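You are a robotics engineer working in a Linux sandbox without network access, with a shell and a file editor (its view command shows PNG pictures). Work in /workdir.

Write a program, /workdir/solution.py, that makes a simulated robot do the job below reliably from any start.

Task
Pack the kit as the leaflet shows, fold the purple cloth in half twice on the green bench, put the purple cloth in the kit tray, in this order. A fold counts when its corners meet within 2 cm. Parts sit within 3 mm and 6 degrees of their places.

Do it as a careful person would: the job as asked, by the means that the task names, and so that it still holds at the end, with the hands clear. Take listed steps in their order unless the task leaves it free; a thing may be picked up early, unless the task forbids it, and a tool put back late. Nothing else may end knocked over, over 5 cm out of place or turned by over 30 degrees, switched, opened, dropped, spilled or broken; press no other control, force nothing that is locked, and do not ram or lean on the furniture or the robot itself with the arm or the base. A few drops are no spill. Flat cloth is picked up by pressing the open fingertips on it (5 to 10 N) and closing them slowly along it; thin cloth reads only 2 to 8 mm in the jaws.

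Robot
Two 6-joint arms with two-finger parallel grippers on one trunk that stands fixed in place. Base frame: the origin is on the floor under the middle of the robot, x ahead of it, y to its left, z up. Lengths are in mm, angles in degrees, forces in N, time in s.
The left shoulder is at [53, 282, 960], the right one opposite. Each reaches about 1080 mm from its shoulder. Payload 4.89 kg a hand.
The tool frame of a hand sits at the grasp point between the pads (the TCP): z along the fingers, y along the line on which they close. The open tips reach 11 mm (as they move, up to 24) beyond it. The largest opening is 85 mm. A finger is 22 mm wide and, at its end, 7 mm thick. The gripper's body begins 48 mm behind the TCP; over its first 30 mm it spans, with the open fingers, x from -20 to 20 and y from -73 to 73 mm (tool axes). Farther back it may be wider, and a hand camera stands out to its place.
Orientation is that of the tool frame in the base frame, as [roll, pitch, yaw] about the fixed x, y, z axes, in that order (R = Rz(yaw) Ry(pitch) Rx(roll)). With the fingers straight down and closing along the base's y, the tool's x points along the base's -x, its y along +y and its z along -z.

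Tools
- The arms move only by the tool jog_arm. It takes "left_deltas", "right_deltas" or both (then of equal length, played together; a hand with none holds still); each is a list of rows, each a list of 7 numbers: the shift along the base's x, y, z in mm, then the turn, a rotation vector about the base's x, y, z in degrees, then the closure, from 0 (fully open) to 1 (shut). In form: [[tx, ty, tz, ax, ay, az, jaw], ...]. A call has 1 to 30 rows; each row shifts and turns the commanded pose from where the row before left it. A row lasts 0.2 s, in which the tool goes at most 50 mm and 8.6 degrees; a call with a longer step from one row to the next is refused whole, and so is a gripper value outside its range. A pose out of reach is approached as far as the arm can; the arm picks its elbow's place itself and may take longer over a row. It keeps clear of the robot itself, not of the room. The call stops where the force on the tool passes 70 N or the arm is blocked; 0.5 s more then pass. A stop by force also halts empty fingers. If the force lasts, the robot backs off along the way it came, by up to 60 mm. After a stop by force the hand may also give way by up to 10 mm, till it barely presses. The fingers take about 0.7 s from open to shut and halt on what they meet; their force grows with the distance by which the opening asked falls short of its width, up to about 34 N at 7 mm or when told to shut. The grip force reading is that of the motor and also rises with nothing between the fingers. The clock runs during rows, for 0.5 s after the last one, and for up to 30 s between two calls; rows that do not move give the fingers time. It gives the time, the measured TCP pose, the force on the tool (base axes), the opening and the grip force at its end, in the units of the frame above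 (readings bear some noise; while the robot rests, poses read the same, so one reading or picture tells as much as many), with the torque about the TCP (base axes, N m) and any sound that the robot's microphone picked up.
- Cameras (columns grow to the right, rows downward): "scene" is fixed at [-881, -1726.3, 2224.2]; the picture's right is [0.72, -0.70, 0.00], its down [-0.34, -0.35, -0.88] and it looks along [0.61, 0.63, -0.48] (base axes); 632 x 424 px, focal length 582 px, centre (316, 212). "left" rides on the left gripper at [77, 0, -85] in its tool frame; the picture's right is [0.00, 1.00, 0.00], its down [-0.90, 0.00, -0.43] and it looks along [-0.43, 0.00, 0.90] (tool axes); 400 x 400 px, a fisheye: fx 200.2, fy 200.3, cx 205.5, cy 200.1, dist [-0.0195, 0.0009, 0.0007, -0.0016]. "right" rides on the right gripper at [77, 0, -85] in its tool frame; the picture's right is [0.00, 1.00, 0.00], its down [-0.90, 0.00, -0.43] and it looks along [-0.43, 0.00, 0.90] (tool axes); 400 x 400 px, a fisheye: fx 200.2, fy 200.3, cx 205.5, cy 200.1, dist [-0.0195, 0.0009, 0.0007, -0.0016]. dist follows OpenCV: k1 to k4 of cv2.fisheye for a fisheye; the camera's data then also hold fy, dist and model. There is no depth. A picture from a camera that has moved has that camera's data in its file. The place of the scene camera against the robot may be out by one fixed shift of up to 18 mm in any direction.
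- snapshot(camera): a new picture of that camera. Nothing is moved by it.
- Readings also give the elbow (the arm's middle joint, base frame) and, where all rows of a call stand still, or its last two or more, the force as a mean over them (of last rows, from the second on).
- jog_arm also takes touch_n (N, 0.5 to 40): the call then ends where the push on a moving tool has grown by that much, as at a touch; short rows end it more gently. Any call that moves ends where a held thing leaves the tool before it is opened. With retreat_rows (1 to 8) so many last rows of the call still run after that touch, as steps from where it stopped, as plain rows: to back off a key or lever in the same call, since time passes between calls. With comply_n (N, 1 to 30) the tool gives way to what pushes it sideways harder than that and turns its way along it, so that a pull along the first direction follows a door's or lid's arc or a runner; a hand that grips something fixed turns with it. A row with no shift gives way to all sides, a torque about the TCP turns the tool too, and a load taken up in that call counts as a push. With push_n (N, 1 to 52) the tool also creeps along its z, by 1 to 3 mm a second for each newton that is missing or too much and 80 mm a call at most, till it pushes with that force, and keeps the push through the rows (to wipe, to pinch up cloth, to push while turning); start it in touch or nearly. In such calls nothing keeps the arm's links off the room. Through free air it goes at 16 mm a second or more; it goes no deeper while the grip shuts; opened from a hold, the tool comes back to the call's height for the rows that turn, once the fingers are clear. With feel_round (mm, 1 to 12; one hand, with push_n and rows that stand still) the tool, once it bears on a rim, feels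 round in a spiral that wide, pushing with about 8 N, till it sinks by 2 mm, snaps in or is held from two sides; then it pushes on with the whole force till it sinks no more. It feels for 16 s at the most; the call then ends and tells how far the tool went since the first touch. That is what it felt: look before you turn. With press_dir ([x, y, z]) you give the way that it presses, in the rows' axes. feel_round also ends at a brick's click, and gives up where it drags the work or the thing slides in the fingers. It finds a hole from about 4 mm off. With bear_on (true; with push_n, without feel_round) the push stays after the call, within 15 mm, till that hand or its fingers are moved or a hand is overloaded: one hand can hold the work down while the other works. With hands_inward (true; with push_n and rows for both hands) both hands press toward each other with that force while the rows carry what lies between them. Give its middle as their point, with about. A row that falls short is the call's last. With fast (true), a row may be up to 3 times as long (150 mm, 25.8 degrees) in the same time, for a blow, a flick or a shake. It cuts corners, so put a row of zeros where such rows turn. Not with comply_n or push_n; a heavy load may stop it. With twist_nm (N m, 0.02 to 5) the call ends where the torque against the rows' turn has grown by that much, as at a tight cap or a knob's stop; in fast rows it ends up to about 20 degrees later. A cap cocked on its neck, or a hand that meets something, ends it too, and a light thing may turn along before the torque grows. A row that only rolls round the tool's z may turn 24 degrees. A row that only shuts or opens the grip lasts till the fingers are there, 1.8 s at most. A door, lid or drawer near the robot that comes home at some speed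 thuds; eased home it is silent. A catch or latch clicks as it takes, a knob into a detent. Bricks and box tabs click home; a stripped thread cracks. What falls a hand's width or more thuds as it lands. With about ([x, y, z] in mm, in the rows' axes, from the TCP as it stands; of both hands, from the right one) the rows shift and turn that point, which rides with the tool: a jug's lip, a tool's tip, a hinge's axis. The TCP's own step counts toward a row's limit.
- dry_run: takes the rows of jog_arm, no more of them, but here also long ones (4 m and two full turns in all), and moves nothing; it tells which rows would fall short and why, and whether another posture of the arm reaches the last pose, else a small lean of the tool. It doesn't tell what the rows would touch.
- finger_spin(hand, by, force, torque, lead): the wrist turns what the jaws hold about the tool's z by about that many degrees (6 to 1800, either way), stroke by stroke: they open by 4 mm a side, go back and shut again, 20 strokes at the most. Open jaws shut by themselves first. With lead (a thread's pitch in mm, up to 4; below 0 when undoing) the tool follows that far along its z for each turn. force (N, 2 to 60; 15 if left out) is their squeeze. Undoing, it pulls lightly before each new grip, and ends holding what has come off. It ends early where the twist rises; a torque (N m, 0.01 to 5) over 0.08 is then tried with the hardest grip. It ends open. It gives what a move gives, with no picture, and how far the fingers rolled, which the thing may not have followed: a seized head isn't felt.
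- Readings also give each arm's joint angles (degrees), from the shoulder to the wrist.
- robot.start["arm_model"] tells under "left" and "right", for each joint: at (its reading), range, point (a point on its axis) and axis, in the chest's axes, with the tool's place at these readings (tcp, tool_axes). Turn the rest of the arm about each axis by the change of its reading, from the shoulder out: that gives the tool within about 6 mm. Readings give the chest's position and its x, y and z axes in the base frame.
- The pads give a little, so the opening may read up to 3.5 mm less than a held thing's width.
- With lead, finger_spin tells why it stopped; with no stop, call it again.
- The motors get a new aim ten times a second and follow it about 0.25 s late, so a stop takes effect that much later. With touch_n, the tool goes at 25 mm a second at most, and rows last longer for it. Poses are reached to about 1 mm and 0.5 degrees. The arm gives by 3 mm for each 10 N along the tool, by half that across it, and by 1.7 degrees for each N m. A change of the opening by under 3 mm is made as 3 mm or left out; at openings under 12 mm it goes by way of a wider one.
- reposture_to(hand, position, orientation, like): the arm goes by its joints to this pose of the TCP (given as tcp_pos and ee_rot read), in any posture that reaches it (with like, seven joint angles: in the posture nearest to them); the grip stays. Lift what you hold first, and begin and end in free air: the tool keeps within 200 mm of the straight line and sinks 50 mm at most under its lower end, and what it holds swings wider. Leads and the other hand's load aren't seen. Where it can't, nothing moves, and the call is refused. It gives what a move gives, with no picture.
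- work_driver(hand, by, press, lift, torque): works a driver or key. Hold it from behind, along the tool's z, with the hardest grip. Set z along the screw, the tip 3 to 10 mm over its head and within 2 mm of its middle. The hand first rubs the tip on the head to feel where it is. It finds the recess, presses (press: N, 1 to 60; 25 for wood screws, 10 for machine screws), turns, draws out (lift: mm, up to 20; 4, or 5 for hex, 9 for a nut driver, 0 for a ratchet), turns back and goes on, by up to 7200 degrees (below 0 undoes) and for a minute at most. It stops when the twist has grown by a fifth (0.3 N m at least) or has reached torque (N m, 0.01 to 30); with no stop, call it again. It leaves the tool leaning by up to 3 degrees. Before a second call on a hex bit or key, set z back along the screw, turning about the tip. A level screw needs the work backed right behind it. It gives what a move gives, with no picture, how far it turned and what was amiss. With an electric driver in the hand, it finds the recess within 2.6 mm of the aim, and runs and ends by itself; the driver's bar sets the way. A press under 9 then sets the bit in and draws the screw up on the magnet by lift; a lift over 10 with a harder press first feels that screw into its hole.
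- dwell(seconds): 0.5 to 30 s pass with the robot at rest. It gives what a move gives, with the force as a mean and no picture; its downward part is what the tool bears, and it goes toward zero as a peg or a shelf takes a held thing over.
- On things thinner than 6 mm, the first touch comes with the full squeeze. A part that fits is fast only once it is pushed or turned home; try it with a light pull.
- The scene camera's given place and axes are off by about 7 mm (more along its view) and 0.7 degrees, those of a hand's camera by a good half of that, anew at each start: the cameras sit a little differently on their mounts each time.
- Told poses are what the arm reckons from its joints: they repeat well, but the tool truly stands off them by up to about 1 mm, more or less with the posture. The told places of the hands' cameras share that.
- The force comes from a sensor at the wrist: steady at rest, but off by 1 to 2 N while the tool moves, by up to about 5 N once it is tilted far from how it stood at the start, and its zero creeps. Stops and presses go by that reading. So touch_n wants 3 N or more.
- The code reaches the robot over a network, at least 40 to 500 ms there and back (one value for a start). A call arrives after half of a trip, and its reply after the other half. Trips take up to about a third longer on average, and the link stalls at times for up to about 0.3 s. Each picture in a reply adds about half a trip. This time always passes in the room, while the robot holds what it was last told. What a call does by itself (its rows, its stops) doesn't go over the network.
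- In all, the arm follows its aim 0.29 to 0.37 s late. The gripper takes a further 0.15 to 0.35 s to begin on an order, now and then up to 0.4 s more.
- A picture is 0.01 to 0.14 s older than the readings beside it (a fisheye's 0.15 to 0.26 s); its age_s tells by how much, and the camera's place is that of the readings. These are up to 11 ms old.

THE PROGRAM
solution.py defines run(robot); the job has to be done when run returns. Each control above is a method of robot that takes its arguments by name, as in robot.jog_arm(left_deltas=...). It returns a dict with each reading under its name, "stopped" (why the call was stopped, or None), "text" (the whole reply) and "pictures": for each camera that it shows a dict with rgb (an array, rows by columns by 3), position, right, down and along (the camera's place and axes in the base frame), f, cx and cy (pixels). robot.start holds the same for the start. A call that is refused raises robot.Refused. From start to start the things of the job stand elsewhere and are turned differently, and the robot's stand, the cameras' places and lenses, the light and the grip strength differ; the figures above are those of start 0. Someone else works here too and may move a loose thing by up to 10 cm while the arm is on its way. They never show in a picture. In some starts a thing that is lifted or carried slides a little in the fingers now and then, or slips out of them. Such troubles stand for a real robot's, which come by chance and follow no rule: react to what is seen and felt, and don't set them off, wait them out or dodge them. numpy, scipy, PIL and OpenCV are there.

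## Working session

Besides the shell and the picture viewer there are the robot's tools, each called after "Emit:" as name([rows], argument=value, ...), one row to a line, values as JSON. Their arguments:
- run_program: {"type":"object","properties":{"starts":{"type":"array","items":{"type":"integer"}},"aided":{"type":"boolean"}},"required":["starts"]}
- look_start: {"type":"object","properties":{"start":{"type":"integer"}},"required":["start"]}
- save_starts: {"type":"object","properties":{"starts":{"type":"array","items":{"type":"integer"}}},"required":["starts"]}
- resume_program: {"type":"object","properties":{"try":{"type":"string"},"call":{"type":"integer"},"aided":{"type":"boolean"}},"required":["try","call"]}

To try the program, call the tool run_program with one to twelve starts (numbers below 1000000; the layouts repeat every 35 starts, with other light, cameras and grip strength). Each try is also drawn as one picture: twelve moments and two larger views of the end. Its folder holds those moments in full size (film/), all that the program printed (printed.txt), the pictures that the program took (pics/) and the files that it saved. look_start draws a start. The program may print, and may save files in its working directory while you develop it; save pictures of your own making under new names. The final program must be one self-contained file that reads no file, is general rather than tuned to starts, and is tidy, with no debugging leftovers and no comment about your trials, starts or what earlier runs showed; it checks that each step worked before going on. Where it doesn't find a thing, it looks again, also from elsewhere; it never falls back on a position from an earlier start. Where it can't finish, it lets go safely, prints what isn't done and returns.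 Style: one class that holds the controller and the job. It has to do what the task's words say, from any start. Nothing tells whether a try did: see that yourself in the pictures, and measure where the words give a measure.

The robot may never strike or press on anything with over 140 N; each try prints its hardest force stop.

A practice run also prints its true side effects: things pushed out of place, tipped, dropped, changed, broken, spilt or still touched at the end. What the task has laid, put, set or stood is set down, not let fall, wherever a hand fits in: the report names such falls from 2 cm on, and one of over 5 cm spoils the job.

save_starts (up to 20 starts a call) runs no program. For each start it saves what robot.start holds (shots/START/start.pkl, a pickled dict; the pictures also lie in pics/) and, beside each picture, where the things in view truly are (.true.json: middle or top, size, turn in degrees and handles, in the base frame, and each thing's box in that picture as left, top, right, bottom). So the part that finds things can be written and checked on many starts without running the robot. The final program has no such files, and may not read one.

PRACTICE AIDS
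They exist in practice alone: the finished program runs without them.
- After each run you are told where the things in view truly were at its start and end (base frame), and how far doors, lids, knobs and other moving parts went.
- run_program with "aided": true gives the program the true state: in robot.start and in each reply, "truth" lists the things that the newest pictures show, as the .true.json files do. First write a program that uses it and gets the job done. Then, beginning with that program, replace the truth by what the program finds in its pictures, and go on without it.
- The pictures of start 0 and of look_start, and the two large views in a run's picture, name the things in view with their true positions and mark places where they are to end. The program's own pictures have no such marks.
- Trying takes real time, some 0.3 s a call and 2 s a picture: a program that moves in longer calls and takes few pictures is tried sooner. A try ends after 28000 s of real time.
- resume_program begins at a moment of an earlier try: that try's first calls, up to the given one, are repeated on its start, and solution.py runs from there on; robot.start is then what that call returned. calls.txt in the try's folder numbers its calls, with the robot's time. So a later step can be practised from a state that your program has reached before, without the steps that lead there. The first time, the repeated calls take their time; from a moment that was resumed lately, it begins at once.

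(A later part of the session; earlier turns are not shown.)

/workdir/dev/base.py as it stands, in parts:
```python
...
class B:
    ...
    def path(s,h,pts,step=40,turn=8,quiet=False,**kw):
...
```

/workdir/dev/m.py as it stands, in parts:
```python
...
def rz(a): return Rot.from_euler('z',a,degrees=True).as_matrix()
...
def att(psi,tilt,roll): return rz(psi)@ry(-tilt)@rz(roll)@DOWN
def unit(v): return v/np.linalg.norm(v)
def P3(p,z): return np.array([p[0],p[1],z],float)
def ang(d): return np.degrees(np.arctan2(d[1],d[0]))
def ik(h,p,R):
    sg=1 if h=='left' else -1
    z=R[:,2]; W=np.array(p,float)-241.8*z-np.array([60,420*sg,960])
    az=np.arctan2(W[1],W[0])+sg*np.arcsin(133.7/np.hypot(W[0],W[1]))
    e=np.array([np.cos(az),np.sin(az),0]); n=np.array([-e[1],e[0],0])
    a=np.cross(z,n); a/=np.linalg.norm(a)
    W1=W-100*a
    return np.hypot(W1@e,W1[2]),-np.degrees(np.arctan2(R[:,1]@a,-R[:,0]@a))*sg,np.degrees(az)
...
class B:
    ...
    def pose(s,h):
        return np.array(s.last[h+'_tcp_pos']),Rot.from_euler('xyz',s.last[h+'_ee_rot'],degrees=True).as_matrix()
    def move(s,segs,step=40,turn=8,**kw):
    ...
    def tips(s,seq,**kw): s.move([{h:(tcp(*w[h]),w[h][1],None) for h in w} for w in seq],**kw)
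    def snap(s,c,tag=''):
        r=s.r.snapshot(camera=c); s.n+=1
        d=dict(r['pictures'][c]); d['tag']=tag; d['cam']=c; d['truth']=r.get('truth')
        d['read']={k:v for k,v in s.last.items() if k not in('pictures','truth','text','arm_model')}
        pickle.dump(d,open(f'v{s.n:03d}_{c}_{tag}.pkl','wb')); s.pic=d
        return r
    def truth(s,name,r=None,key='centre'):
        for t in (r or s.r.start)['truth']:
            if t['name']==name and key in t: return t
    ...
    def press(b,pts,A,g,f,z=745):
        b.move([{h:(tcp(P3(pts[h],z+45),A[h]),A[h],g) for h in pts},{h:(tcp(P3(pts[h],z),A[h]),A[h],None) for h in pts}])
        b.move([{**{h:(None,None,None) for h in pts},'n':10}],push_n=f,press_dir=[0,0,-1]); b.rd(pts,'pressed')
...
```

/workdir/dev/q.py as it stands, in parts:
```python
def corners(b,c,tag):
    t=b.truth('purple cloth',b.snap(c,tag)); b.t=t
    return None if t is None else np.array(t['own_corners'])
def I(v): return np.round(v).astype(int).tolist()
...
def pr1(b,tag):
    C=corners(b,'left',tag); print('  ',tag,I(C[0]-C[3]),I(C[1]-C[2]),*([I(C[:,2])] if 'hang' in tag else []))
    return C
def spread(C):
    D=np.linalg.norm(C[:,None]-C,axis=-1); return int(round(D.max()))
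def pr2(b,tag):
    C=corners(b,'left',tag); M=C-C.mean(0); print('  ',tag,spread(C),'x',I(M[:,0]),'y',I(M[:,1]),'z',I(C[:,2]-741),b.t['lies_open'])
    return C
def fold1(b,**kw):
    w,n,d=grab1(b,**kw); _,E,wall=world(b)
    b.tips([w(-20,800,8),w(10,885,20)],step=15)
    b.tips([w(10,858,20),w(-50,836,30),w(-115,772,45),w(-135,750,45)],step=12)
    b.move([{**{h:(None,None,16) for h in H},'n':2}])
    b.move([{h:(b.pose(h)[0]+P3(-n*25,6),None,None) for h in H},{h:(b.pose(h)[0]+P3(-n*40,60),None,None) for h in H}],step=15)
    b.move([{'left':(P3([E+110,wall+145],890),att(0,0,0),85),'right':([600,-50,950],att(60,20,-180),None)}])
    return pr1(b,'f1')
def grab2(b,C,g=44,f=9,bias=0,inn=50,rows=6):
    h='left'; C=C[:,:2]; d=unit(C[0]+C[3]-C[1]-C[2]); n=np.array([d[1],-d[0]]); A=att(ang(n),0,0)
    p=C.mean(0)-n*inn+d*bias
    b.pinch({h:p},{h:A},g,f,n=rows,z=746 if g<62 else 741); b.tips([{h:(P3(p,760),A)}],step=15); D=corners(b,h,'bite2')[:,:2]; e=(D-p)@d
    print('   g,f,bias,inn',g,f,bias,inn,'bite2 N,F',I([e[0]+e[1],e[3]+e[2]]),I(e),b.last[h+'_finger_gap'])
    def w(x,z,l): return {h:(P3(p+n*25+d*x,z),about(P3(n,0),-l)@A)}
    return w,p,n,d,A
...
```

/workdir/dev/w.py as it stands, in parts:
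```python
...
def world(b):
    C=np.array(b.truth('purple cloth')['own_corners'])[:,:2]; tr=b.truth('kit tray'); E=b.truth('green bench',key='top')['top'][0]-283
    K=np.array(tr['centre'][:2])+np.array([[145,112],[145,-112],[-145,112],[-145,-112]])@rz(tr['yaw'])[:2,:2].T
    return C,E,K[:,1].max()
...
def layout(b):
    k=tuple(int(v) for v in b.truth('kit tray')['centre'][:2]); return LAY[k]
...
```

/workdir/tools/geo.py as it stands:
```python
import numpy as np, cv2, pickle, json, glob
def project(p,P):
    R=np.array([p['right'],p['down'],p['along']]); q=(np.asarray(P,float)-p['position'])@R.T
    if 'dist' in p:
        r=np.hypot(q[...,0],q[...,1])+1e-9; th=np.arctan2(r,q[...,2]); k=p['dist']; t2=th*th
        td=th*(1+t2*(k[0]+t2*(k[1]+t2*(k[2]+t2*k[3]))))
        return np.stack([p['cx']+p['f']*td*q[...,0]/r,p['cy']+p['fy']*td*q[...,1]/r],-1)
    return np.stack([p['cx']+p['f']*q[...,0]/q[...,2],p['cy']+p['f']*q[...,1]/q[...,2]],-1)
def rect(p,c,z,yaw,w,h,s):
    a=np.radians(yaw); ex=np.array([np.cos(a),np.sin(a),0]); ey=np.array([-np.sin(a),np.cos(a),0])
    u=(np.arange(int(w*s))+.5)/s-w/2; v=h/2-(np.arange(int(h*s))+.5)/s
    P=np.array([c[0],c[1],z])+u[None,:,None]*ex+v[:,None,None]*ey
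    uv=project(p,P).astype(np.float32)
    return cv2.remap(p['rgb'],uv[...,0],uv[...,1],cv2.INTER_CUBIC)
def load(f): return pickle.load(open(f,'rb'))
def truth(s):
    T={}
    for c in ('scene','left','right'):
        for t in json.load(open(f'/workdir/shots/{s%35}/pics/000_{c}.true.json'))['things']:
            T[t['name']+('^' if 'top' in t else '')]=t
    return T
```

View /workdir/tmp/a.png

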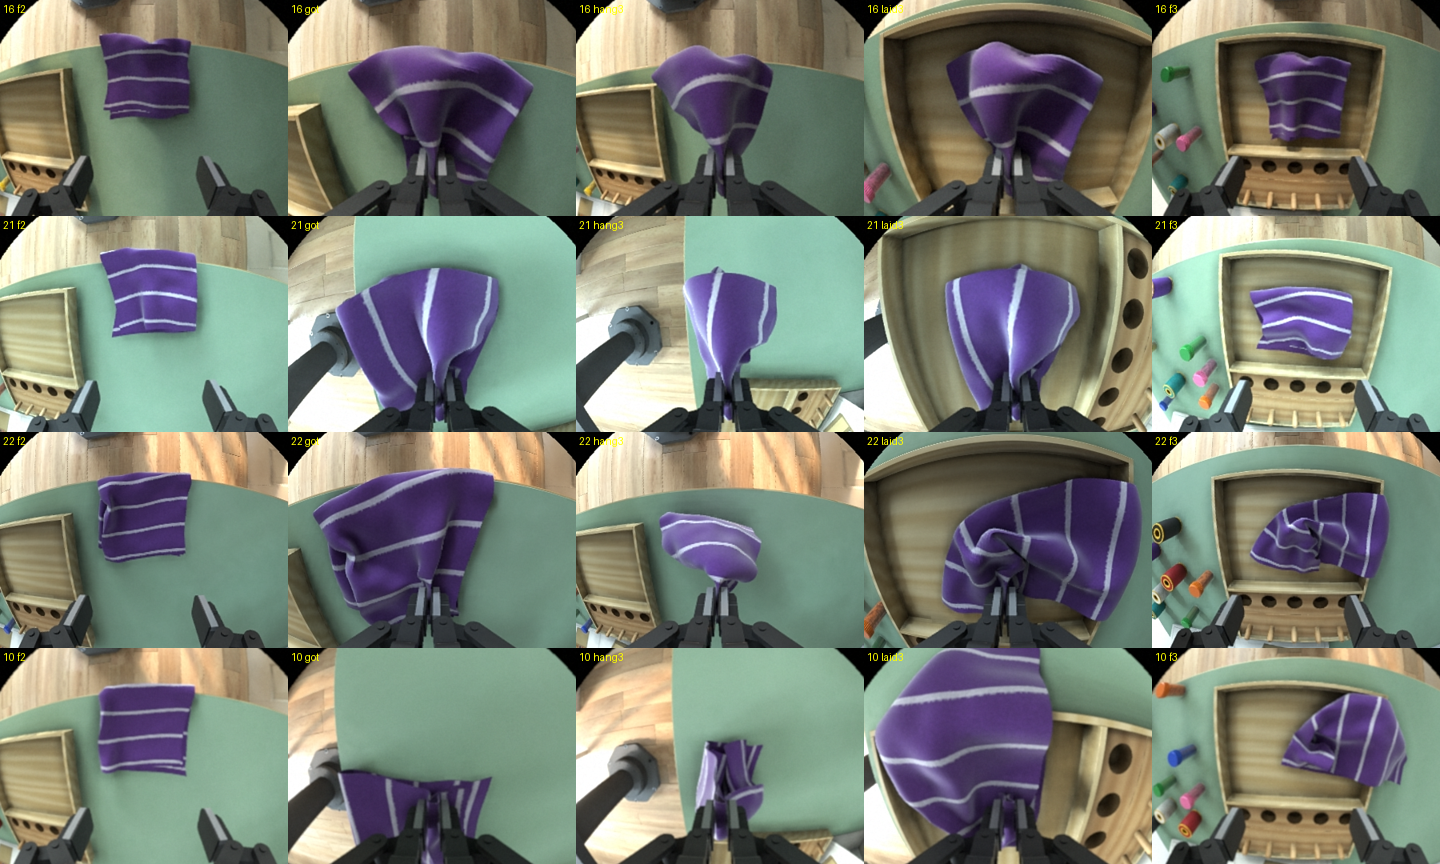

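```bash
cd /workdir; for s in 1 10 14 15 16 19 21 22 25 6; do echo "== $s"; cat runs/028_start$s/printed.txt | cut -c1-170; done
```

```text
== 1
   pressed t6 |z 754.0 g 80.3 gf 1 Fz 3.9
lean 48 bite [10, 10] [-117, -123, 113, 107] [2.0, 1.5]
   f1 [3, 7, -1] [-3, 7, 0]
   g,f,bias,inn 85 9 -2 50 bite2 N,F [4, -10] [88, -83, -89, 79] 4.8
   f2 14 x [-2, -4, 8, -2] y [7, 2, -4, -4] z [1, 0, 0, 3] 0.24
   carry 44 35 55 size [124, 120] gap 8.4
   got 13 x [-1, -3, 8, -4] y [6, 1, -3, -5] z [1, 0, 0, 3] 0.19
   hang3 30 x [0, 1, 7, -8] y [9, -1, -16, 7] z [62, 68, 64, 75] 0.11
   laid3 38 x [-6, 4, 14, -12] y [14, 0, -18, 5] z [5, 8, 6, 8] 0.19
   f3 38 x [-6, 4, 14, -12] y [14, 0, -18, 5] z [5, 8, 6, 8] 0.25
   in tray [3, 10] 788.0
== 10
lean 14 bite [9, 1] [-117, -114, 113, 108] [1.7, 1.7]
   f1 [4, 6, -1] [4, 3, 0]
   g,f,bias,inn 85 9 0 62 bite2 N,F [-8, -13] [92, -99, -96, 83] 2.6
   f2 42 x [9, -15, 1, 5] y [6, 19, -20, -6] z [0, 0, 3, 2] 0.28
== 14
lean 18 bite [7, 2] [-114, -114, 112, 107] [1.9, 1.6]
   f1 [2, 6, -1] [-1, 5, 0]
   g,f,bias,inn 85 9 -2 20 bite2 N,F [17, 5] [94, -77, -79, 84] 9.6
   f2 21 x [8, -4, -10, 6] y [6, -2, -2, -2] z [0, 0, 0, 2] 0.27
   carry 50 15 55 size [130, 106] gap 5.8
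   got 22 x [8, -3, -11, 6] y [7, -2, -5, 0] z [0, 0, 0, 1] 0.21
   hang3 31 x [7, -2, -15, 9] y [2, -6, -8, 12] z [48, 62, 61, 63] 0.1
   laid3 29 x [8, -4, -12, 8] y [13, -13, -2, 1] z [14, 15, 6, 17] 0.22
   f3 29 x [8, -4, -12, 7] y [14, -12, -2, 2] z [13, 15, 5, 15] 0.25
   in tray [0, 24] 774.0
== 15
lean 28 bite [8, 10] [-115, -115, 105, 107] [2.1, 1.8]
   f1 [-1, 10, 0] [8, 7, 1]
   g,f,bias,inn 85 9 -2 35 bite2 N,F [11, -5] [95, -84, -90, 85] 8.4
   f2 87 x [-13, -8, 16, 4] y [35, -52, 2, 15] z [0, 0, 0, 0] 0.28
== 16
lean 18 bite [8, -1] [-114, -113, 114, 106] [1.7, 1.7]
   f1 [6, 6, -1] [-13, 16, 0]
   g,f,bias,inn 85 9 0 20 bite2 N,F [-5, -3] [74, -79, -68, 65] 2.7
   f2 52 x [-1, -15, 21, -6] y [3, 22, -16, -10] z [2, 0, 0, 1] 0.25
== 19
lean 46 bite [6, -2] [-112, -110, 112, 106] [2.1, 2.1]
   f1 [-2, 5, 0] [2, 4, 0]
   g,f,bias,inn 85 9 0 28 bite2 N,F [15, -7] [83, -68, -75, 67] 2.7
   f2 15 x [6, -8, -2, 6] y [6, 0, -6, -2] z [1, 0, 0, 2] 0.26
   carry 40 8 55 size [126, 115] gap 2.7
   got 19 x [4, -9, -3, 7] y [6, 3, -2, -7] z [0, 0, 0, 1] 0.23
   hang3 24 x [4, -8, 2, 2] y [7, -2, -11, 7] z [58, 59, 59, 75] 0.1
   laid3 42 x [11, -14, -7, 10] y [13, 11, -25, 2] z [5, 5, 5, 5] 0.24
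   f3 43 x [11, -15, -6, 11] y [14, 10, -25, 2] z [5, 5, 5, 5] 0.27
   in tray [-6, 19] 777.0
== 21
lean 18 bite [5, 0] [-111, -112, 112, 106] [2.0, 1.6]
   f1 [4, 5, -1] [5, 4, 0]
   g,f,bias,inn 85 9 0 35 bite2 N,F [0, -3] [69, -69, -71, 67] 3.1
   f2 21 x [2, 10, -2, -9] y [4, -5, -3, 3] z [2, 0, 0, 3] 0.25
   carry 60 10 55 size [130, 107] gap 3.5
   got 37 x [6, 14, 2, -22] y [4, -4, 0, 2] z [4, 0, 1, 8] 0.18
   hang3 40 x [2, 14, 7, -24] y [5, -2, -5, 1] z [72, 81, 73, 68] 0.11
   laid3 39 x [3, 13, 5, -22] y [3, -8, -2, 7] z [8, 5, 6, 12] 0.19
   f3 39 x [2, 14, 6, -22] y [3, -8, -2, 7] z [8, 5, 6, 12] 0.23
   in tray [-1, 19] 776.0
== 22
lean 16 bite [10, 3] [-118, -115, 112, 108] [2.0, 1.6]
   f1 [4, 5, -1] [2, 3, 0]
   g,f,bias,inn 85 9 0 50 bite2 N,F [6, 3] [77, -71, -71, 74] 3.2
   f2 19 x [-2, 7, 6, -10] y [9, -6, -7, 3] z [0, 0, 0, 2] 0.26
   carry 60 10 35 size [124, 106] gap 3.6
   got 17 x [0, 6, 4, -10] y [10, -6, -6, 1] z [0, 1, 0, 2] 0.21
   hang3 40 x [-3, 4, 13, -13] y [5, -6, -15, 15] z [65, 80, 79, 82] 0.11
   laid3 32 x [-4, 3, 9, -9] y [13, -2, -12, 1] z [7, 9, 22, 10] 0.21
   f3 29 x [-4, 4, 10, -8] y [12, -2, -10, 0] z [6, 7, 19, 9] 0.24
   in tray [3, 27] 778.0
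== 25
lean 30 bite [9, 3] [-116, -116, 113, 107] [1.6, 1.6]
   f1 [3, 4, -1] [1, 3, 0]
   g,f,bias,inn 85 9 0 45 bite2 N,F [-4, -7] [75, -80, -76, 69] 2.7
   f2 13 x [1, 0, 5, -5] y [6, 0, -6, -1] z [1, 0, 0, 2] 0.24
   carry 70 20 45 size [126, 111] gap 3.1
   got 27 x [3, 1, 5, -8] y [7, 3, -1, -10] z [1, 0, 0, 19] 0.18
   hang3 24 x [0, 4, 2, -8] y [6, -3, -12, 8] z [68, 73, 69, 78] 0.11
   laid3 17 x [-1, 2, 7, -8] y [8, 0, -6, -2] z [8, 7, 8, 9] 0.18
   f3 16 x [-1, 3, 7, -8] y [8, 0, -6, 0] z [7, 5, 5, 8] 0.24
   in tray [3, 15] 777.0
== 6
lean 34 bite [8, 4] [-116, -114, 110, 108] [1.7, 1.7]
   f1 [4, 9, -1] [2, 8, 0]
   g,f,bias,inn 85 9 -2 62 bite2 N,F [-13, -17] [92, -105, -99, 82] 2.9
   f2 32 x [7, -7, 0, 1] y [0, 19, -6, -12] z [0, 3, 0, 2] 0.27
   carry 60 10 55 size [116, 120] gap 4.3
   got 37 x [6, -4, 0, -2] y [-4, 22, -2, -15] z [1, 4, 0, 2] 0.23
   hang3 34 x [5, 3, 0, -8] y [0, 3, -9, 5] z [84, 64, 78, 96] 0.1
   laid3 34 x [2, 2, 0, -4] y [-4, 18, -1, -14] z [22, 5, 5, 15] 0.2
   f3 35 x [2, 1, -1, -2] y [-4, 20, -2, -14] z [22, 5, 5, 15] 0.24
   in tray [9, 11] 787.0
```

```bash
cd /workdir; for s in 1 10 14 15 16 21 22 6; do echo "== $s"; grep -v -e '^lean' -e pressed runs/029_start$s/printed.txt | cut -c1-150; done; for f in 3 4 5 7 8; do echo "--- c$f"; cut -c1-200 dev/c$f.py; done
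```

```text
== 1
   f1 [3, 8, -1] [2, 8, 0]
   spun [9, -2, -1] [9, -2, 2]
STOP stopped in row 5 (left hand): the held thing left the tool; the commanded pose is now the 
   sg,g,bias,s,lean -1 85 0 18 48 bite2 [7, -10] [85, -79, -85, 75] [2.9, 3.3]
   f2 23 x [8, -3, -4, -1] y [6, -5, -12, 11] z [3, 8, 0, 3] 0.29
   carry 44 y 14 22 size [155, 149] gap 8.4
   got 23 x [7, -2, -3, -2] y [8, -4, -11, 7] z [2, 11, 10, 2] 0.25
   hang3 141 x [7, -5, 4, -5] y [21, 9, -50, 21] z [123, 116, 5, 126] 0.17
   laid3 112 x [23, 2, -43, 18] y [-22, -24, 68, -22] z [9, 7, 5, 7] 0.18
   f3 120 x [27, 0, -46, 19] y [-26, -20, 70, -24] z [10, 14, 5, 5] 0.2
   in tray [-4, 14] 782.0
== 10
   f1 [4, 5, -1] [4, 3, 0]
   spun [-6, 3, -1] [-4, 4, 0]
   sg,g,bias,s,lean 1 60 -3 18 22 bite2 [21, 12] [116, -95, -94, 106] [2.6, 2.3]
   f2 22 x [13, -3, -5, -6] y [6, -2, -6, 3] z [0, 2, 3, 0] 0.28
   carry 44 x 14 22 size [145, 137] gap 9.9
   got 33 x [16, -2, -14, 0] y [7, -2, -6, 2] z [0, 4, 1, 0] 0.25
   hang3 143 x [29, 1, -39, 10] y [1, 8, -8, -2] z [0, 0, 126, 0] 0.19
   laid3 146 x [12, 3, -21, 5] y [53, 10, -89, 25] z [0, 1, 6, 0] 0.3
   f3 150 x [12, 0, -16, 4] y [54, 12, -94, 28] z [0, 1, 6, 0] 0.31
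   in tray [-6, 91] 784.0
== 14
   f1 [-9, 10, 0] [4, 8, 0]
   spun [10, 9, 0] [9, -4, 2]
   sg,g,bias,s,lean -1 85 0 18 26 bite2 [7, -16] [89, -83, -91, 74] [2.6, 8.3]
   f2 23 x [4, -1, 1, -5] y [7, -6, -12, 10] z [2, 4, 0, 3] 0.27
   carry 80 y 14 22 size [136, 139] gap 4.5
   got 21 x [2, 2, 4, -8] y [6, -4, -10, 8] z [2, 6, 0, 2] 0.17
   hang3 29 x [3, 1, 6, -10] y [-2, 2, 4, -2] z [127, 111, 104, 128] 0.12
   laid3 47 x [7, 4, -5, -6] y [-5, -18, 28, -4] z [5, 5, 5, 7] 0.15
   f3 80 x [7, 5, -7, -6] y [-11, -20, 55, -25] z [7, 7, 5, 8] 0.22
   in tray [2, 13] 783.0
== 15
   f1 [12, -11, 0] [-32, -16, 1]
   spun [-12, -12, 0] [-14, 32, 0]
   sg,g,bias,s,lean -1 60 0 18 40 bite2 [-20, 9] [85, -105, -92, 101] [2.8, 3.5]
   f2 53 x [-8, 13, -9, 3] y [-14, 28, -20, 4] z [1, 0, 0, 0] 0.26
== 16
   f1 [2, 10, -1] [4, 5, 0]
   spun [9, -1, -1] [5, -4, 0]
   sg,g,bias,s,lean -1 85 0 18 26 bite2 [2, -9] [84, -82, -83, 74] [2.4, 2.7]
   f2 33 x [15, -1, -18, 3] y [2, -7, -1, 5] z [0, 0, 0, 2] 0.24
   carry 60 y 14 22 size [132, 131] gap 6.1
   got 33 x [14, 2, -16, 0] y [6, -6, -4, 4] z [0, 0, 0, 1] 0.19
   hang3 35 x [15, 1, -17, 2] y [2, -2, 0, 0] z [125, 114, 112, 128] 0.14
   laid3 40 x [16, 3, -23, 3] y [-5, 10, 3, -7] z [5, 5, 4, 5] 0.16
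   f3 44 x [16, 2, -22, 4] y [-12, 15, 11, -14] z [5, 5, 5, 5] 0.23
   in tray [-1, 7] 777.0
== 21
   f1 [4, 6, -1] [6, 5, 0]
   spun [6, -3, -1] [5, -5, 0]
   sg,g,bias,s,lean -1 60 0 18 28 bite2 [-8, -9] [90, -98, -99, 89] [2.3, 2.7]
   f2 28 x [7, 0, -9, 1] y [-16, 11, 2, 2] z [0, 0, 0, 3] 0.26
   carry 60 x 14 22 size [133, 136] gap 5.9
   got 26 x [4, 6, -8, 0] y [-18, 8, 4, 6] z [1, 2, -1, 3] 0.2
   hang3 25 x [0, 2, -4, 3] y [-16, 9, 2, 5] z [115, 114, 126, 124] 0.13
   laid3 25 x [3, 6, -8, 0] y [-16, 9, 2, 6] z [6, 6, 8, 9] 0.17
   f3 27 x [2, 5, -10, 2] y [-16, 11, 1, 4] z [5, 6, 5, 7] 0.21
   in tray [10, 2] 773.0
== 22
   f1 [6, 5, -1] [1, 3, 0]
   spun [-5, 5, -2] [-3, 1, 0]
   sg,g,bias,s,lean 1 85 -3 18 22 bite2 [9, 4] [87, -77, -79, 84] [2.9, 7.5]
   f2 13 x [4, 2, 0, -6] y [-2, 3, 6, -6] z [0, 1, 1, -1] 0.28
   carry 44 y 14 22 size [135, 131] gap 3.2
   got 11 x [6, 2, -3, -4] y [-2, 2, 3, -3] z [1, 4, 4, -1] 0.26
   hang3 116 x [7, -2, -3, -3] y [10, -10, -9, 9] z [0, 113, 114, 0] 0.17
   laid3 131 x [8, -1, -4, -2] y [61, -70, -51, 61] z [0, 5, 8, 5] 0.3
   f3 158 x [8, -4, -2, -2] y [67, -90, -43, 66] z [0, 5, 5, 5] 0.32
   in tray [6, 46] 779.0
== 6
   f1 [5, 4, -1] [-4, 3, 0]
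   spun [-4, 4, -1] [-3, -4, 0]
   sg,g,bias,s,lean 1 85 -3 18 48 bite2 [11, 6] [95, -84, -85, 91] [7.9, 2.9]
   f2 29 x [9, 11, -5, -16] y [4, -10, 14, -8] z [0, 0, 0, -1] 0.29
   carry 60 y 14 22 size [140, 153] gap 4.3
   got 27 x [10, 9, -3, -15] y [4, -8, 10, -6] z [0, 1, 4, -1] 0.23
   hang3 119 x [9, 7, -3, -14] y [-2, -6, -2, 9] z [102, 117, 102, 1] 0.16
   laid3 74 x [19, 8, 1, -27] y [-30, -6, 8, 28] z [5, 4, 5, 6] 0.22
   f3 110 x [20, 2, -5, -16] y [-62, 3, 45, 15] z [5, 5, 5, 6] 0.27
   in tray [-2, -19] 780.0
--- c3
def run(robot):
    b=B(robot); quiet(b)
    key=int(b.truth('kit tray')['centre'][0])
    C=corners(b,robot.start)[:,:2]
    # tilt, a, s, gap
    V={786:[(15,12,20,36),(25,12,20,36),(25,20,25,50)],772:[(15,22,20,40),(10,8,16,26),(32,15,25,40)],771:[(20,18,25,50),(20,5,20,40),(5,5,14,24)]}[key]
    b.both([{'left':([650,540,900],(-90,5,0),None),'right':([620,200,920],(85,15,-180),None)}])
    for t,a,s,g in V:
        NL,NR,FR,FL=C
        A={'left':np.array([-90,t,0.]),'right':np.array([85,t,-180.])}
        pts={'left':NL+a*unit(FL-NL)+s*unit(NR-NL),'right':NR+a*unit(FR-NR)+s*unit(NL-NR)}
        print('VAR',t,a,s,g)
        pinch(b,pts,A,{h:g for h in H}); 
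        r=tips(b,[{h:(P3(pts[h]-[15,0],790),A[h]) for h in H}],step=15); print('  lifted',r['left_finger_gap'],r['right_finger_gap'],r['stopped'])
        corners(b,b.snap('right','p')); b.snap('left','p')
        tips(b,[{h:(P3(pts[h]-[30,0],745),A[h]) for h in H}],step=15)
        b.both([{**{h:(None,None,1-36/85) for h in H},'n':3},{h:(b.pose(h)[0]+[0,0,40],None,None) for h in H}])
        C=corners(b,b.snap('right','o'))[:,:2]
--- c4
def st(b,tag):
    print('   ',tag,f"t={b.last['time']:.1f}",*[f"| z {b.last[h+'_tcp_pos'][2]} Fz {b.last[h+'_contact_force'][2]} gap {b.last[h+'_finger_gap']} gf {b.last[h+'_grip_force']}" for h in H],(b.last['stop
def run(robot):
    b=B(robot); quiet(b)
    key=int(b.truth('kit tray')['centre'][0])
    C=np.array(b.truth('purple cloth')['own_corners'])[:,:2]
    V={772:[(5,6,0),(7,1,0),(5,1,0),(7,3,0),(5,3,1),(7,6,1)],786:[(7,1,0),(5,3,1),(5,6,0),(7,3,0),(5,1,0),(7,6,1)],771:[(5,3,1),(7,3,0),(5,1,0),(7,6,1),(5,6,0),(7,1,0)]}[key]
    b.both([{'left':([650,540,900],(-90,5,0),None),'right':([620,200,920],(85,15,-180),None)}])
    t,a,s,g=15,16,20,40
    for f,n,mv in V:
        NL,NR,FR,FL=C
        A={'left':np.array([-90,t,0.]),'right':np.array([85,t,-180.])}
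        pts={'left':NL+a*unit(FL-NL)+s*unit(NR-NL),'right':NR+a*unit(FR-NR)+s*unit(NL-NR)}
        print('VAR',f,n,mv)
        b.both([{h:(tcp(P3(pts[h],770),A[h]),A[h],1-g/85) for h in pts},{h:(tcp(P3(pts[h],745),A[h]),A[h],None) for h in pts}])
        rows=[[0,0,0,0,0,0,1-g/85]]*4+[[0,0.3*(-1)**k*mv,0,0,0,0,1-g/85*(1-(k+1)/n)] for k in range(n)]+[[0,0,0,0,0,0,1]]*2
        b.last=robot.jog_arm(left_deltas=rows,right_deltas=rows,push_n=f,press_dir=[0,0,-1]); b.jaw={h:1 for h in H}; st(b,'shut')
        b.both([{**{h:(b.pose(h)[0]+[0,0,2.5],None,None) for h in H},'n':2},{'n':2}]); st(b,'ease')
        r=tips(b,[{h:(P3(pts[h],770),A[h]) for h in H}],step=10); st(b,'lift')
        tips(b,[{h:(P3(pts[h]+[5,0],746),A[h]) for h in H}],step=15)
        b.both([{**{h:(None,None,1-g/85) for h in H},'n':2},{h:(b.pose(h)[0]+[0,0,25],None,None) for h in H}])
        C=np.array(b.truth('purple cloth',b.snap('right','o'))['own_corners'])[:,:2]
--- c5
def run(robot):
    b=B(robot); quiet(b)
    key=int(b.truth('kit tray')['centre'][0])
    C=np.array(b.truth('purple cloth')['own_corners'])[:,:2]
    # psi, a, s, gap
    V={772:{'left':(-90,16,18,40),'right':(85,16,18,40)},786:{'left':(-90,6,16,30),'right':(85,6,18,30)},771:{'left':(0,8,16,40),'right':(45,14,14,36)}}[key]
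    A={'left':np.array([V['left'][0],10,0.]),'right':np.array([V['right'][0],12,-180.])}
    b.both([{'left':([650,540,900],A['left'],None),'right':([620,200,920],A['right'],None)}])
    NL,NR,FR,FL=C
    pts={'left':NL+V['left'][1]*unit(FL-NL)+V['left'][2]*unit(NR-NL),'right':NR+V['right'][1]*unit(FR-NR)+V['right'][2]*unit(NL-NR)}
    pinch(b,pts,A,{h:V[h][3] for h in H}); b.snap('left','p'); b.snap('right','p')
    W=np.linalg.norm(pts['left']-pts['right'])
    y={'right':275,'left':275+W}; xc=630
    tips(b,[{h:(P3(pts[h]-[10,0],765),A[h]) for h in H},{h:([xc-95,y[h],800],A[h]) for h in H}],step=15); st(b,'drag')
    C=corners(b,b.snap('right','d'))[:,:2]
    far={'left':C[3]+[0,-V['left'][2]],'right':C[2]+[0,V['right'][2]]}
    A2={'left':A['left'],'right':np.array([min(70,V['right'][0]),28,-180.])}
    seq=[]
    for t in np.linspace(.3,1,8):
        w={}
        for h in H:
            xc=far[h][0]-130; R=120
            w[h]=([xc-R*np.cos(np.pi*t),y[h]+(far[h][1]-y[h])*t,747+.75*R*np.sin(np.pi*t)],A[h]+(A2[h]-A[h])*min(1,t*1.3))
        seq.append(w)
    tips(b,seq[:4],step=15); st(b,'mid'); corners(b,b.snap('right','m'))
    tips(b,seq[4:],step=15); st(b,'end'); b.snap('left','e'); corners(b,b.snap('right','e'))
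    b.both([{**{h:(None,None,1-30/85) for h in H},'n':4}]); b.snap('left','o');corners(b,b.snap('right','o'))
    b.both([{h:(b.pose(h)[0]+[15,0,45],None,None) for h in H}],step=15)
    b.both([{'left':([720,420,900],(0,0,0),0),'right':([600,100,950],None,None)}]); corners(b,b.snap('left')); b.snap('scene')
--- c7
def rd(b,h,tag):
    print(f"   {tag} z {b.last[h+'_tcp_pos'][2]:.1f} g {b.last[h+'_finger_gap']} gf {b.last[h+'_grip_force']:.0f} F {b.last[h+'_contact_force']}",(b.last['stopped'] or '')[:50])
def pin(b,p,A,g,f,n=6,h='left',z=752,pics=False):
    b.both([{h:(tcp(P3(p,790),A),A,1-g/85)},{h:(tcp(P3(p,z),A),A,None)}]); rd(b,h,'above')
    b.last=b.r.jog_arm(**{h+'_deltas':[[0,0,0,0,0,0,1-g/85]]*8},push_n=f,press_dir=[0,0,-1]); rd(b,h,'pressed')
    if pics: b.snap(h,'pr')
    for g1,g2 in ((g,g/2),(g/2,0)):
        b.last=b.r.jog_arm(**{h+'_deltas':[[0,0,0,0,0,0,1-(g1+(g2-g1)*(k+1)/n)/85] for k in range(n)]},push_n=f,press_dir=[0,0,-1]); rd(b,h,'closing')
        if pics: b.snap(h,'cl')
    b.jaw[h]=1
    b.last=b.r.jog_arm(**{h+'_deltas':[[0,0,1,0,0,0,1]]*4+[[0,0,0,0,0,0,1]]*2}); rd(b,h,'eased')
    b.last=b.r.jog_arm(**{h+'_deltas':[[0,0,10,0,0,0,1]]*5}); rd(b,h,'up')
    corners(b,b.snap(h,'up'))
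    return b.last[h+'_finger_gap']>1
def run(robot):
    b=B(robot); quiet(b)
    C=corners(b,b.snap('left','s'))[:,:2]
    L=(C[0]+C[3])/2
    for g,f,a in ((40,9,16),(60,9,30),(60,14,20)):
        print(g,f,a)
        if pin(b,L+[-62,-a],np.zeros(3),g,f,n=3,pics=True): break
--- c8
def run(robot):
    b=B(robot); quiet(b); h='left'; A=np.zeros(3)
    C=corners(b,b.snap('left','s'))[:,:2]
    p=C.mean(0)+[-50,0]
    pin(b,{h:p},{h:A},44,9,pics=True)
    tips(b,[{h:(P3(p,800),A)}],step=15); corners(b,b.snap(h,'u1'))
    tips(b,[{h:(P3(p,885),A)}],step=15); corners(b,b.snap(h,'u2')); b.snap('scene'); rd(b,[h],'up')
    tips(b,[{h:(P3(p+[0,-20],845),A)},{h:(P3(p+[0,40],825),A)},{h:(P3(p+[0,110],770),A)},{h:(P3(p+[0,125],750),A)}],step=15); corners(b,b.snap(h,'laid'))
    b.both([{h:(None,None,1-30/85),'n':3}]); q=b.pose(h)[0]
    b.both([{h:(q+[0,15,10],None,None)},{h:(q+[0,20,50],None,None)}],step=15)
    b.both([{h:(P3(p+[40,50],880),None,0)}]); corners(b,b.snap(h,'f2'))
```

```bash
cd /workdir; python - <<'E'
import sys; sys.path[:0]=['tools']
from geo import *
import glob, cv2, json
from PIL import Image
d=load(glob.glob('runs/029_start21/v008_scene_s.pkl')[0])
im=Image.fromarray(d['rgb']).crop((200,90,520,330)).resize((1120,840),Image.LANCZOS); im.save('tmp/a.png')
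for t in d['truth']:
    if 'bench' in t['name'] or 'cloth' in t['name']: print(t)
E
cat runs/029_start21/calls.txt | wc -l; tail -3 runs/029_start21/calls.txt | cut -c1-200
```

```text
{'name': 'purple cloth', 'centre': [654.0, 295.0, 750.0], 'corners': [[615.0, 219.0, 742.0], [690.0, 227.0, 742.0], [709.0, 353.0, 741.0], [603.0, 340.0, 770.0]], 'top_z': 773.0, 'own_corners': [[690.0, 227.0, 742.0], [692.0, 253.0, 743.0], [678.0, 248.0, 740.0], [686.0, 250.0, 744.0]], 'lies_open': 0.2}
{'name': 'green bench', 'top': [875.0, 260.0, 740.0], 'size': [1280.0, 530.0], 'yaw': -90.0}
51
49 150.5 s jog_arm
50 154.2 s jog_arm
51 154.5 s snapshot
```

View /workdir/tmp/a.png

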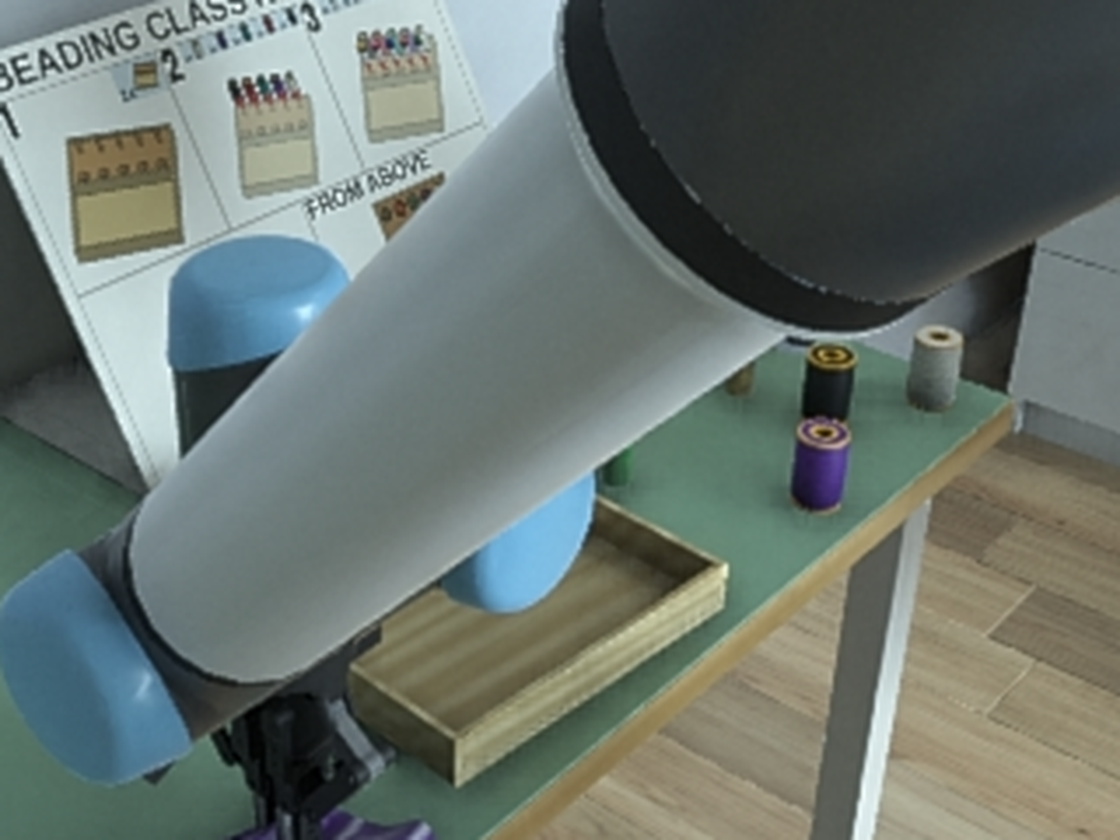

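```bash
cd /workdir; cat > dev/r.py <<'E'
L='left'
def edge(b): return world(b)[1:]
def slide(b,p,a0,q,a1,g=80,look=None):
    b.move([{L:(P3(p,850),att(a0,0,0),g)}]); b.press({L:p},{L:att(a0,0,0)},g,7,z=741); z=b.pose(L)[0][2]
    q=np.atleast_2d(q); n=len(q)
    b.move([{L:(P3(q[i],z),att(a0+(a1-a0)*(i+1)/n,0,0),None)} for i in range(n)],step=12,turn=4,push_n=7,press_dir=[0,0,-1])
    b.move([{L:(P3(q[-1],800),None,None)},{L:(P3(q[-1]+[30,0],880),att(0,0,0),85)}])
def watch(b,y):
    E,wall=edge(b); b.move([{'right':([560,-120,950],att(0,20,0),85)},{'right':([E-50,y-190,850],att(55,50,0),None)}])
def ext(g): return 24-13*(g/85)**2
def take(b,y,T=75,g=50):
    E,_=edge(b); R=att(0,T,90); z=R[:,2]; dn=np.array([z[2],0,-z[0]])
    def low(x,h,g): return {L:(np.array([E+x,y,h])-z*ext(g)-dn*g/2,R,g)}
    b.move([{L:([E-20,y,860],att(0,20,60),g)},{L:([E-90,y,790],R,None)},low(-50,708,g),low(-5,708,g)],step=30)
    b.move([low(-3,736,g)],step=10); b.snap('right','under'); b.snap(L,'under')
    b.move([{**low(-2,740,g/2),'n':4},{**low(-2,741,0),'n':4},{'n':3}])
    print('   took',b.last['left_finger_gap'],b.last['left_contact_force']); b.snap('right','took')
def tip(p,R): return {L:(np.array(p,float)-R[:,2]*24,R,None)}
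def flip(b,C,s,hgt,oh=24):
    E,wall=edge(b); p=C[:,:2].mean(0); d=unit((C[0]+C[3]-C[1]-C[2])[:2]); n=np.array([d[1],-d[0]]); m=p-n*62
    yc=wall+150; slide(b,m,ang(n),[[E+135,yc],[E+130-oh,yc]],-90); C=pr1(b,'spun'); watch(b,yc)
    near,far=(C[1]+C[2])/2,(C[0]+C[3])/2; y=near[1]+s; bite=E-2-near[0]; take(b,y)
    xc=far[0]-130; R=130-bite
    for th in (25,50,75,100,125,150):
        seg=tip([xc-R*np.cos(np.radians(th))*(1 if th<90 else .95),y,743+hgt*R*np.sin(np.radians(th))],att(0,np.clip(80-th*.9,-15,50),90))
        b.move([seg],step=12)
        if th in (75,150): b.snap('right',f'arc{th}')
    C=corners(b,L,'arc'); far=(C[0]+C[3])/2; now=(C[1]+C[2])/2; print('   bite',round(bite),'far',I(far-[xc+130,y-s,741]),'held',I(now-far))
    y+=far[1]-near[1]; T=min(t for t in range(-30,1,3) if ik(L,tip([far[0]-bite,y,750],att(0,t,90))[L][0],att(0,t,90))[0]<803); A=att(0,T,90)
    b.move([tip([far[0]-bite-4,y,768],A),tip([far[0]-bite,y,750],A)],step=8); b.snap('right','laid'); pr2(b,'laid')
    b.move([{L:(None,None,14),'n':3}]); q=b.pose(L)[0]
    b.move([{L:(q+[18,0,10],None,None)},{L:(q+[22,0,50],None,None)}],step=8)
    b.move([{L:([far[0]-40,yc,880],att(0,0,0),85)}]); return pr2(b,'f2')
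def fold2m(b,C,bias,inn,lay):
    g=85; w,p,n,d,A=grab2(b,C,g,9,bias,inn,rows=12); watch(b,p[1]-40); hang=90
    b.tips([w(0,800,0),w(-40,741+hang+30,10)],step=12); pr2(b,'hang'); b.snap('right','hang')
    way={'long':[w(-50,741+hang+14,15),w(30,741+hang-25,30),w(85,772,45),w(105,753,45)],
         'vert':[w(-40,741+hang-12,10),w(10,741+hang-35,30),w(50,772,45),w(70,753,45)]}[lay]
    b.tips(way[:2],step=10); b.snap('right','mid'); b.tips(way[2:],step=10); pr2(b,'laid'); b.snap('right','laid')
    b.move([{L:(None,None,20),'n':2}]); q=b.pose(L)[0]
    b.move([{L:(q+P3(d*45,18),None,None)},{L:(q+P3(d*55,60),None,None)}],step=15)
    b.move([{L:(P3(p+n*10+d*20,880),A,85)}]); return pr2(b,'f2')
def carry3(b,C,s,oh=24):
    E,wall=edge(b); k=C[:,:2].mean(0); c=np.array(b.t['centre'][:2]); a=ang(k-c); a0=(a+45+45)%90-45
    rot=(-135-a+180)%360-180; a0=a0+(45 if rot<-120 else 0)
    c2=np.array([E-oh+np.linalg.norm(k-c)*.707,wall+150]); slide(b,c,a0,c2,a0+rot,g=70); C=pr2(b,'edge')
    k=C.mean(0); y=k[1]+s; bite=E-2-k[0]; watch(b,y); take(b,y)
    b.move([tip([E+15,y,775],att(0,55,90)),tip([E+70,y,860],att(0,15,90)),tip([E+80,y,930],att(0,0,90))],step=15); b.snap('right','hang3')
    b.move([{'right':([560,-120,950],att(0,20,0),85)}])
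    t=b.truth('kit tray',b.snap('scene','s'),key='top'); yaw=(t['yaw']+180)%180-90; c=np.array(t['top'][:2]); R=rz(yaw)[:2,:2]
    def w(y,z,l): return tip(P3(c+R@[s-64,y],745+z),att(yaw-90,l,90))
    b.move([w(-60,185,10)],step=25); pr2(b,'hang3')
    b.move([w(-80,138,15),w(-10,80,22),w(45,25,22),w(60,8,22)],step=10); pr2(b,'laid3')
    b.move([{L:(None,None,18),'n':3}]); q=b.pose(L)[0]
    b.move([{L:(q+P3(R@[0,14],12),None,None)},{L:(q+P3(R@[0,18],55),None,None)}],step=8)
    b.move([{L:(P3(c+[30,0],880),att(0,0,0),85)}]); pr2(b,'f3'); print('   bite',round(bite),'in tray',I((np.array(b.t['centre'][:2])-c)),b.t['top_z'])
E
cat > dev/c20.py <<'E'
def run(robot):
    b=B(robot); k=layout(b)
    V={21:('A',33,.8),22:('A',50,.8),10:('A',66,.8),1:('A',45,.55),14:('B',-3,35,'long'),6:('B',-3,35,'vert'),25:('B',-3,45,'long'),19:('B',-3,25,'long')}[k]
    C=fold1(b,dx=(6.5,-2))
    C=flip(b,C,*V[1:]) if V[0]=='A' else fold2m(b,C,*V[1:])
    if spread(C)<45: carry3(b,C,45)
E
cat dev/m.py dev/w.py dev/q.py dev/r.py dev/c20.py > solution.py; python - <<'E'
exec(open('/workdir/solution.py').read())
for nm,h,p,R in [('take','left',[570,330,745],att(0,75,90)),('take','left',[620,450,745],att(0,75,90)),('end','left',[860,400,775],att(0,-15,90)),('end','left',[860,400,775],att(0,-25,90)),('tray','left',[720,200,775],att(-90,22,90)),('w','right',[540,200,850],att(55,50,0)),('w','right',[590,260,850],att(55,50,0)),('w','right',[560,-120,950],att(0,20,0)),('w','right',[600,-50,950],att(60,20,-180)),('s','left',[700,400,760],att(45,0,0)),('s','left',[700,400,760],att(-135,0,0))]:
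    print(nm,np.round(ik(h,p,R)))
E
```

```text
take [340.  88.   9.]
take [367.  82.  29.]
end [759.  83.   8.]
end [805.  83.   7.]
tray [561.  -0.   0.]
w [519. -11.  39.]
w [599. -10.  40.]
w [442.  19.  21.]
w [506. 139.  18.]
s [528.  35.  10.]
s [ 528. -145.   10.]
```

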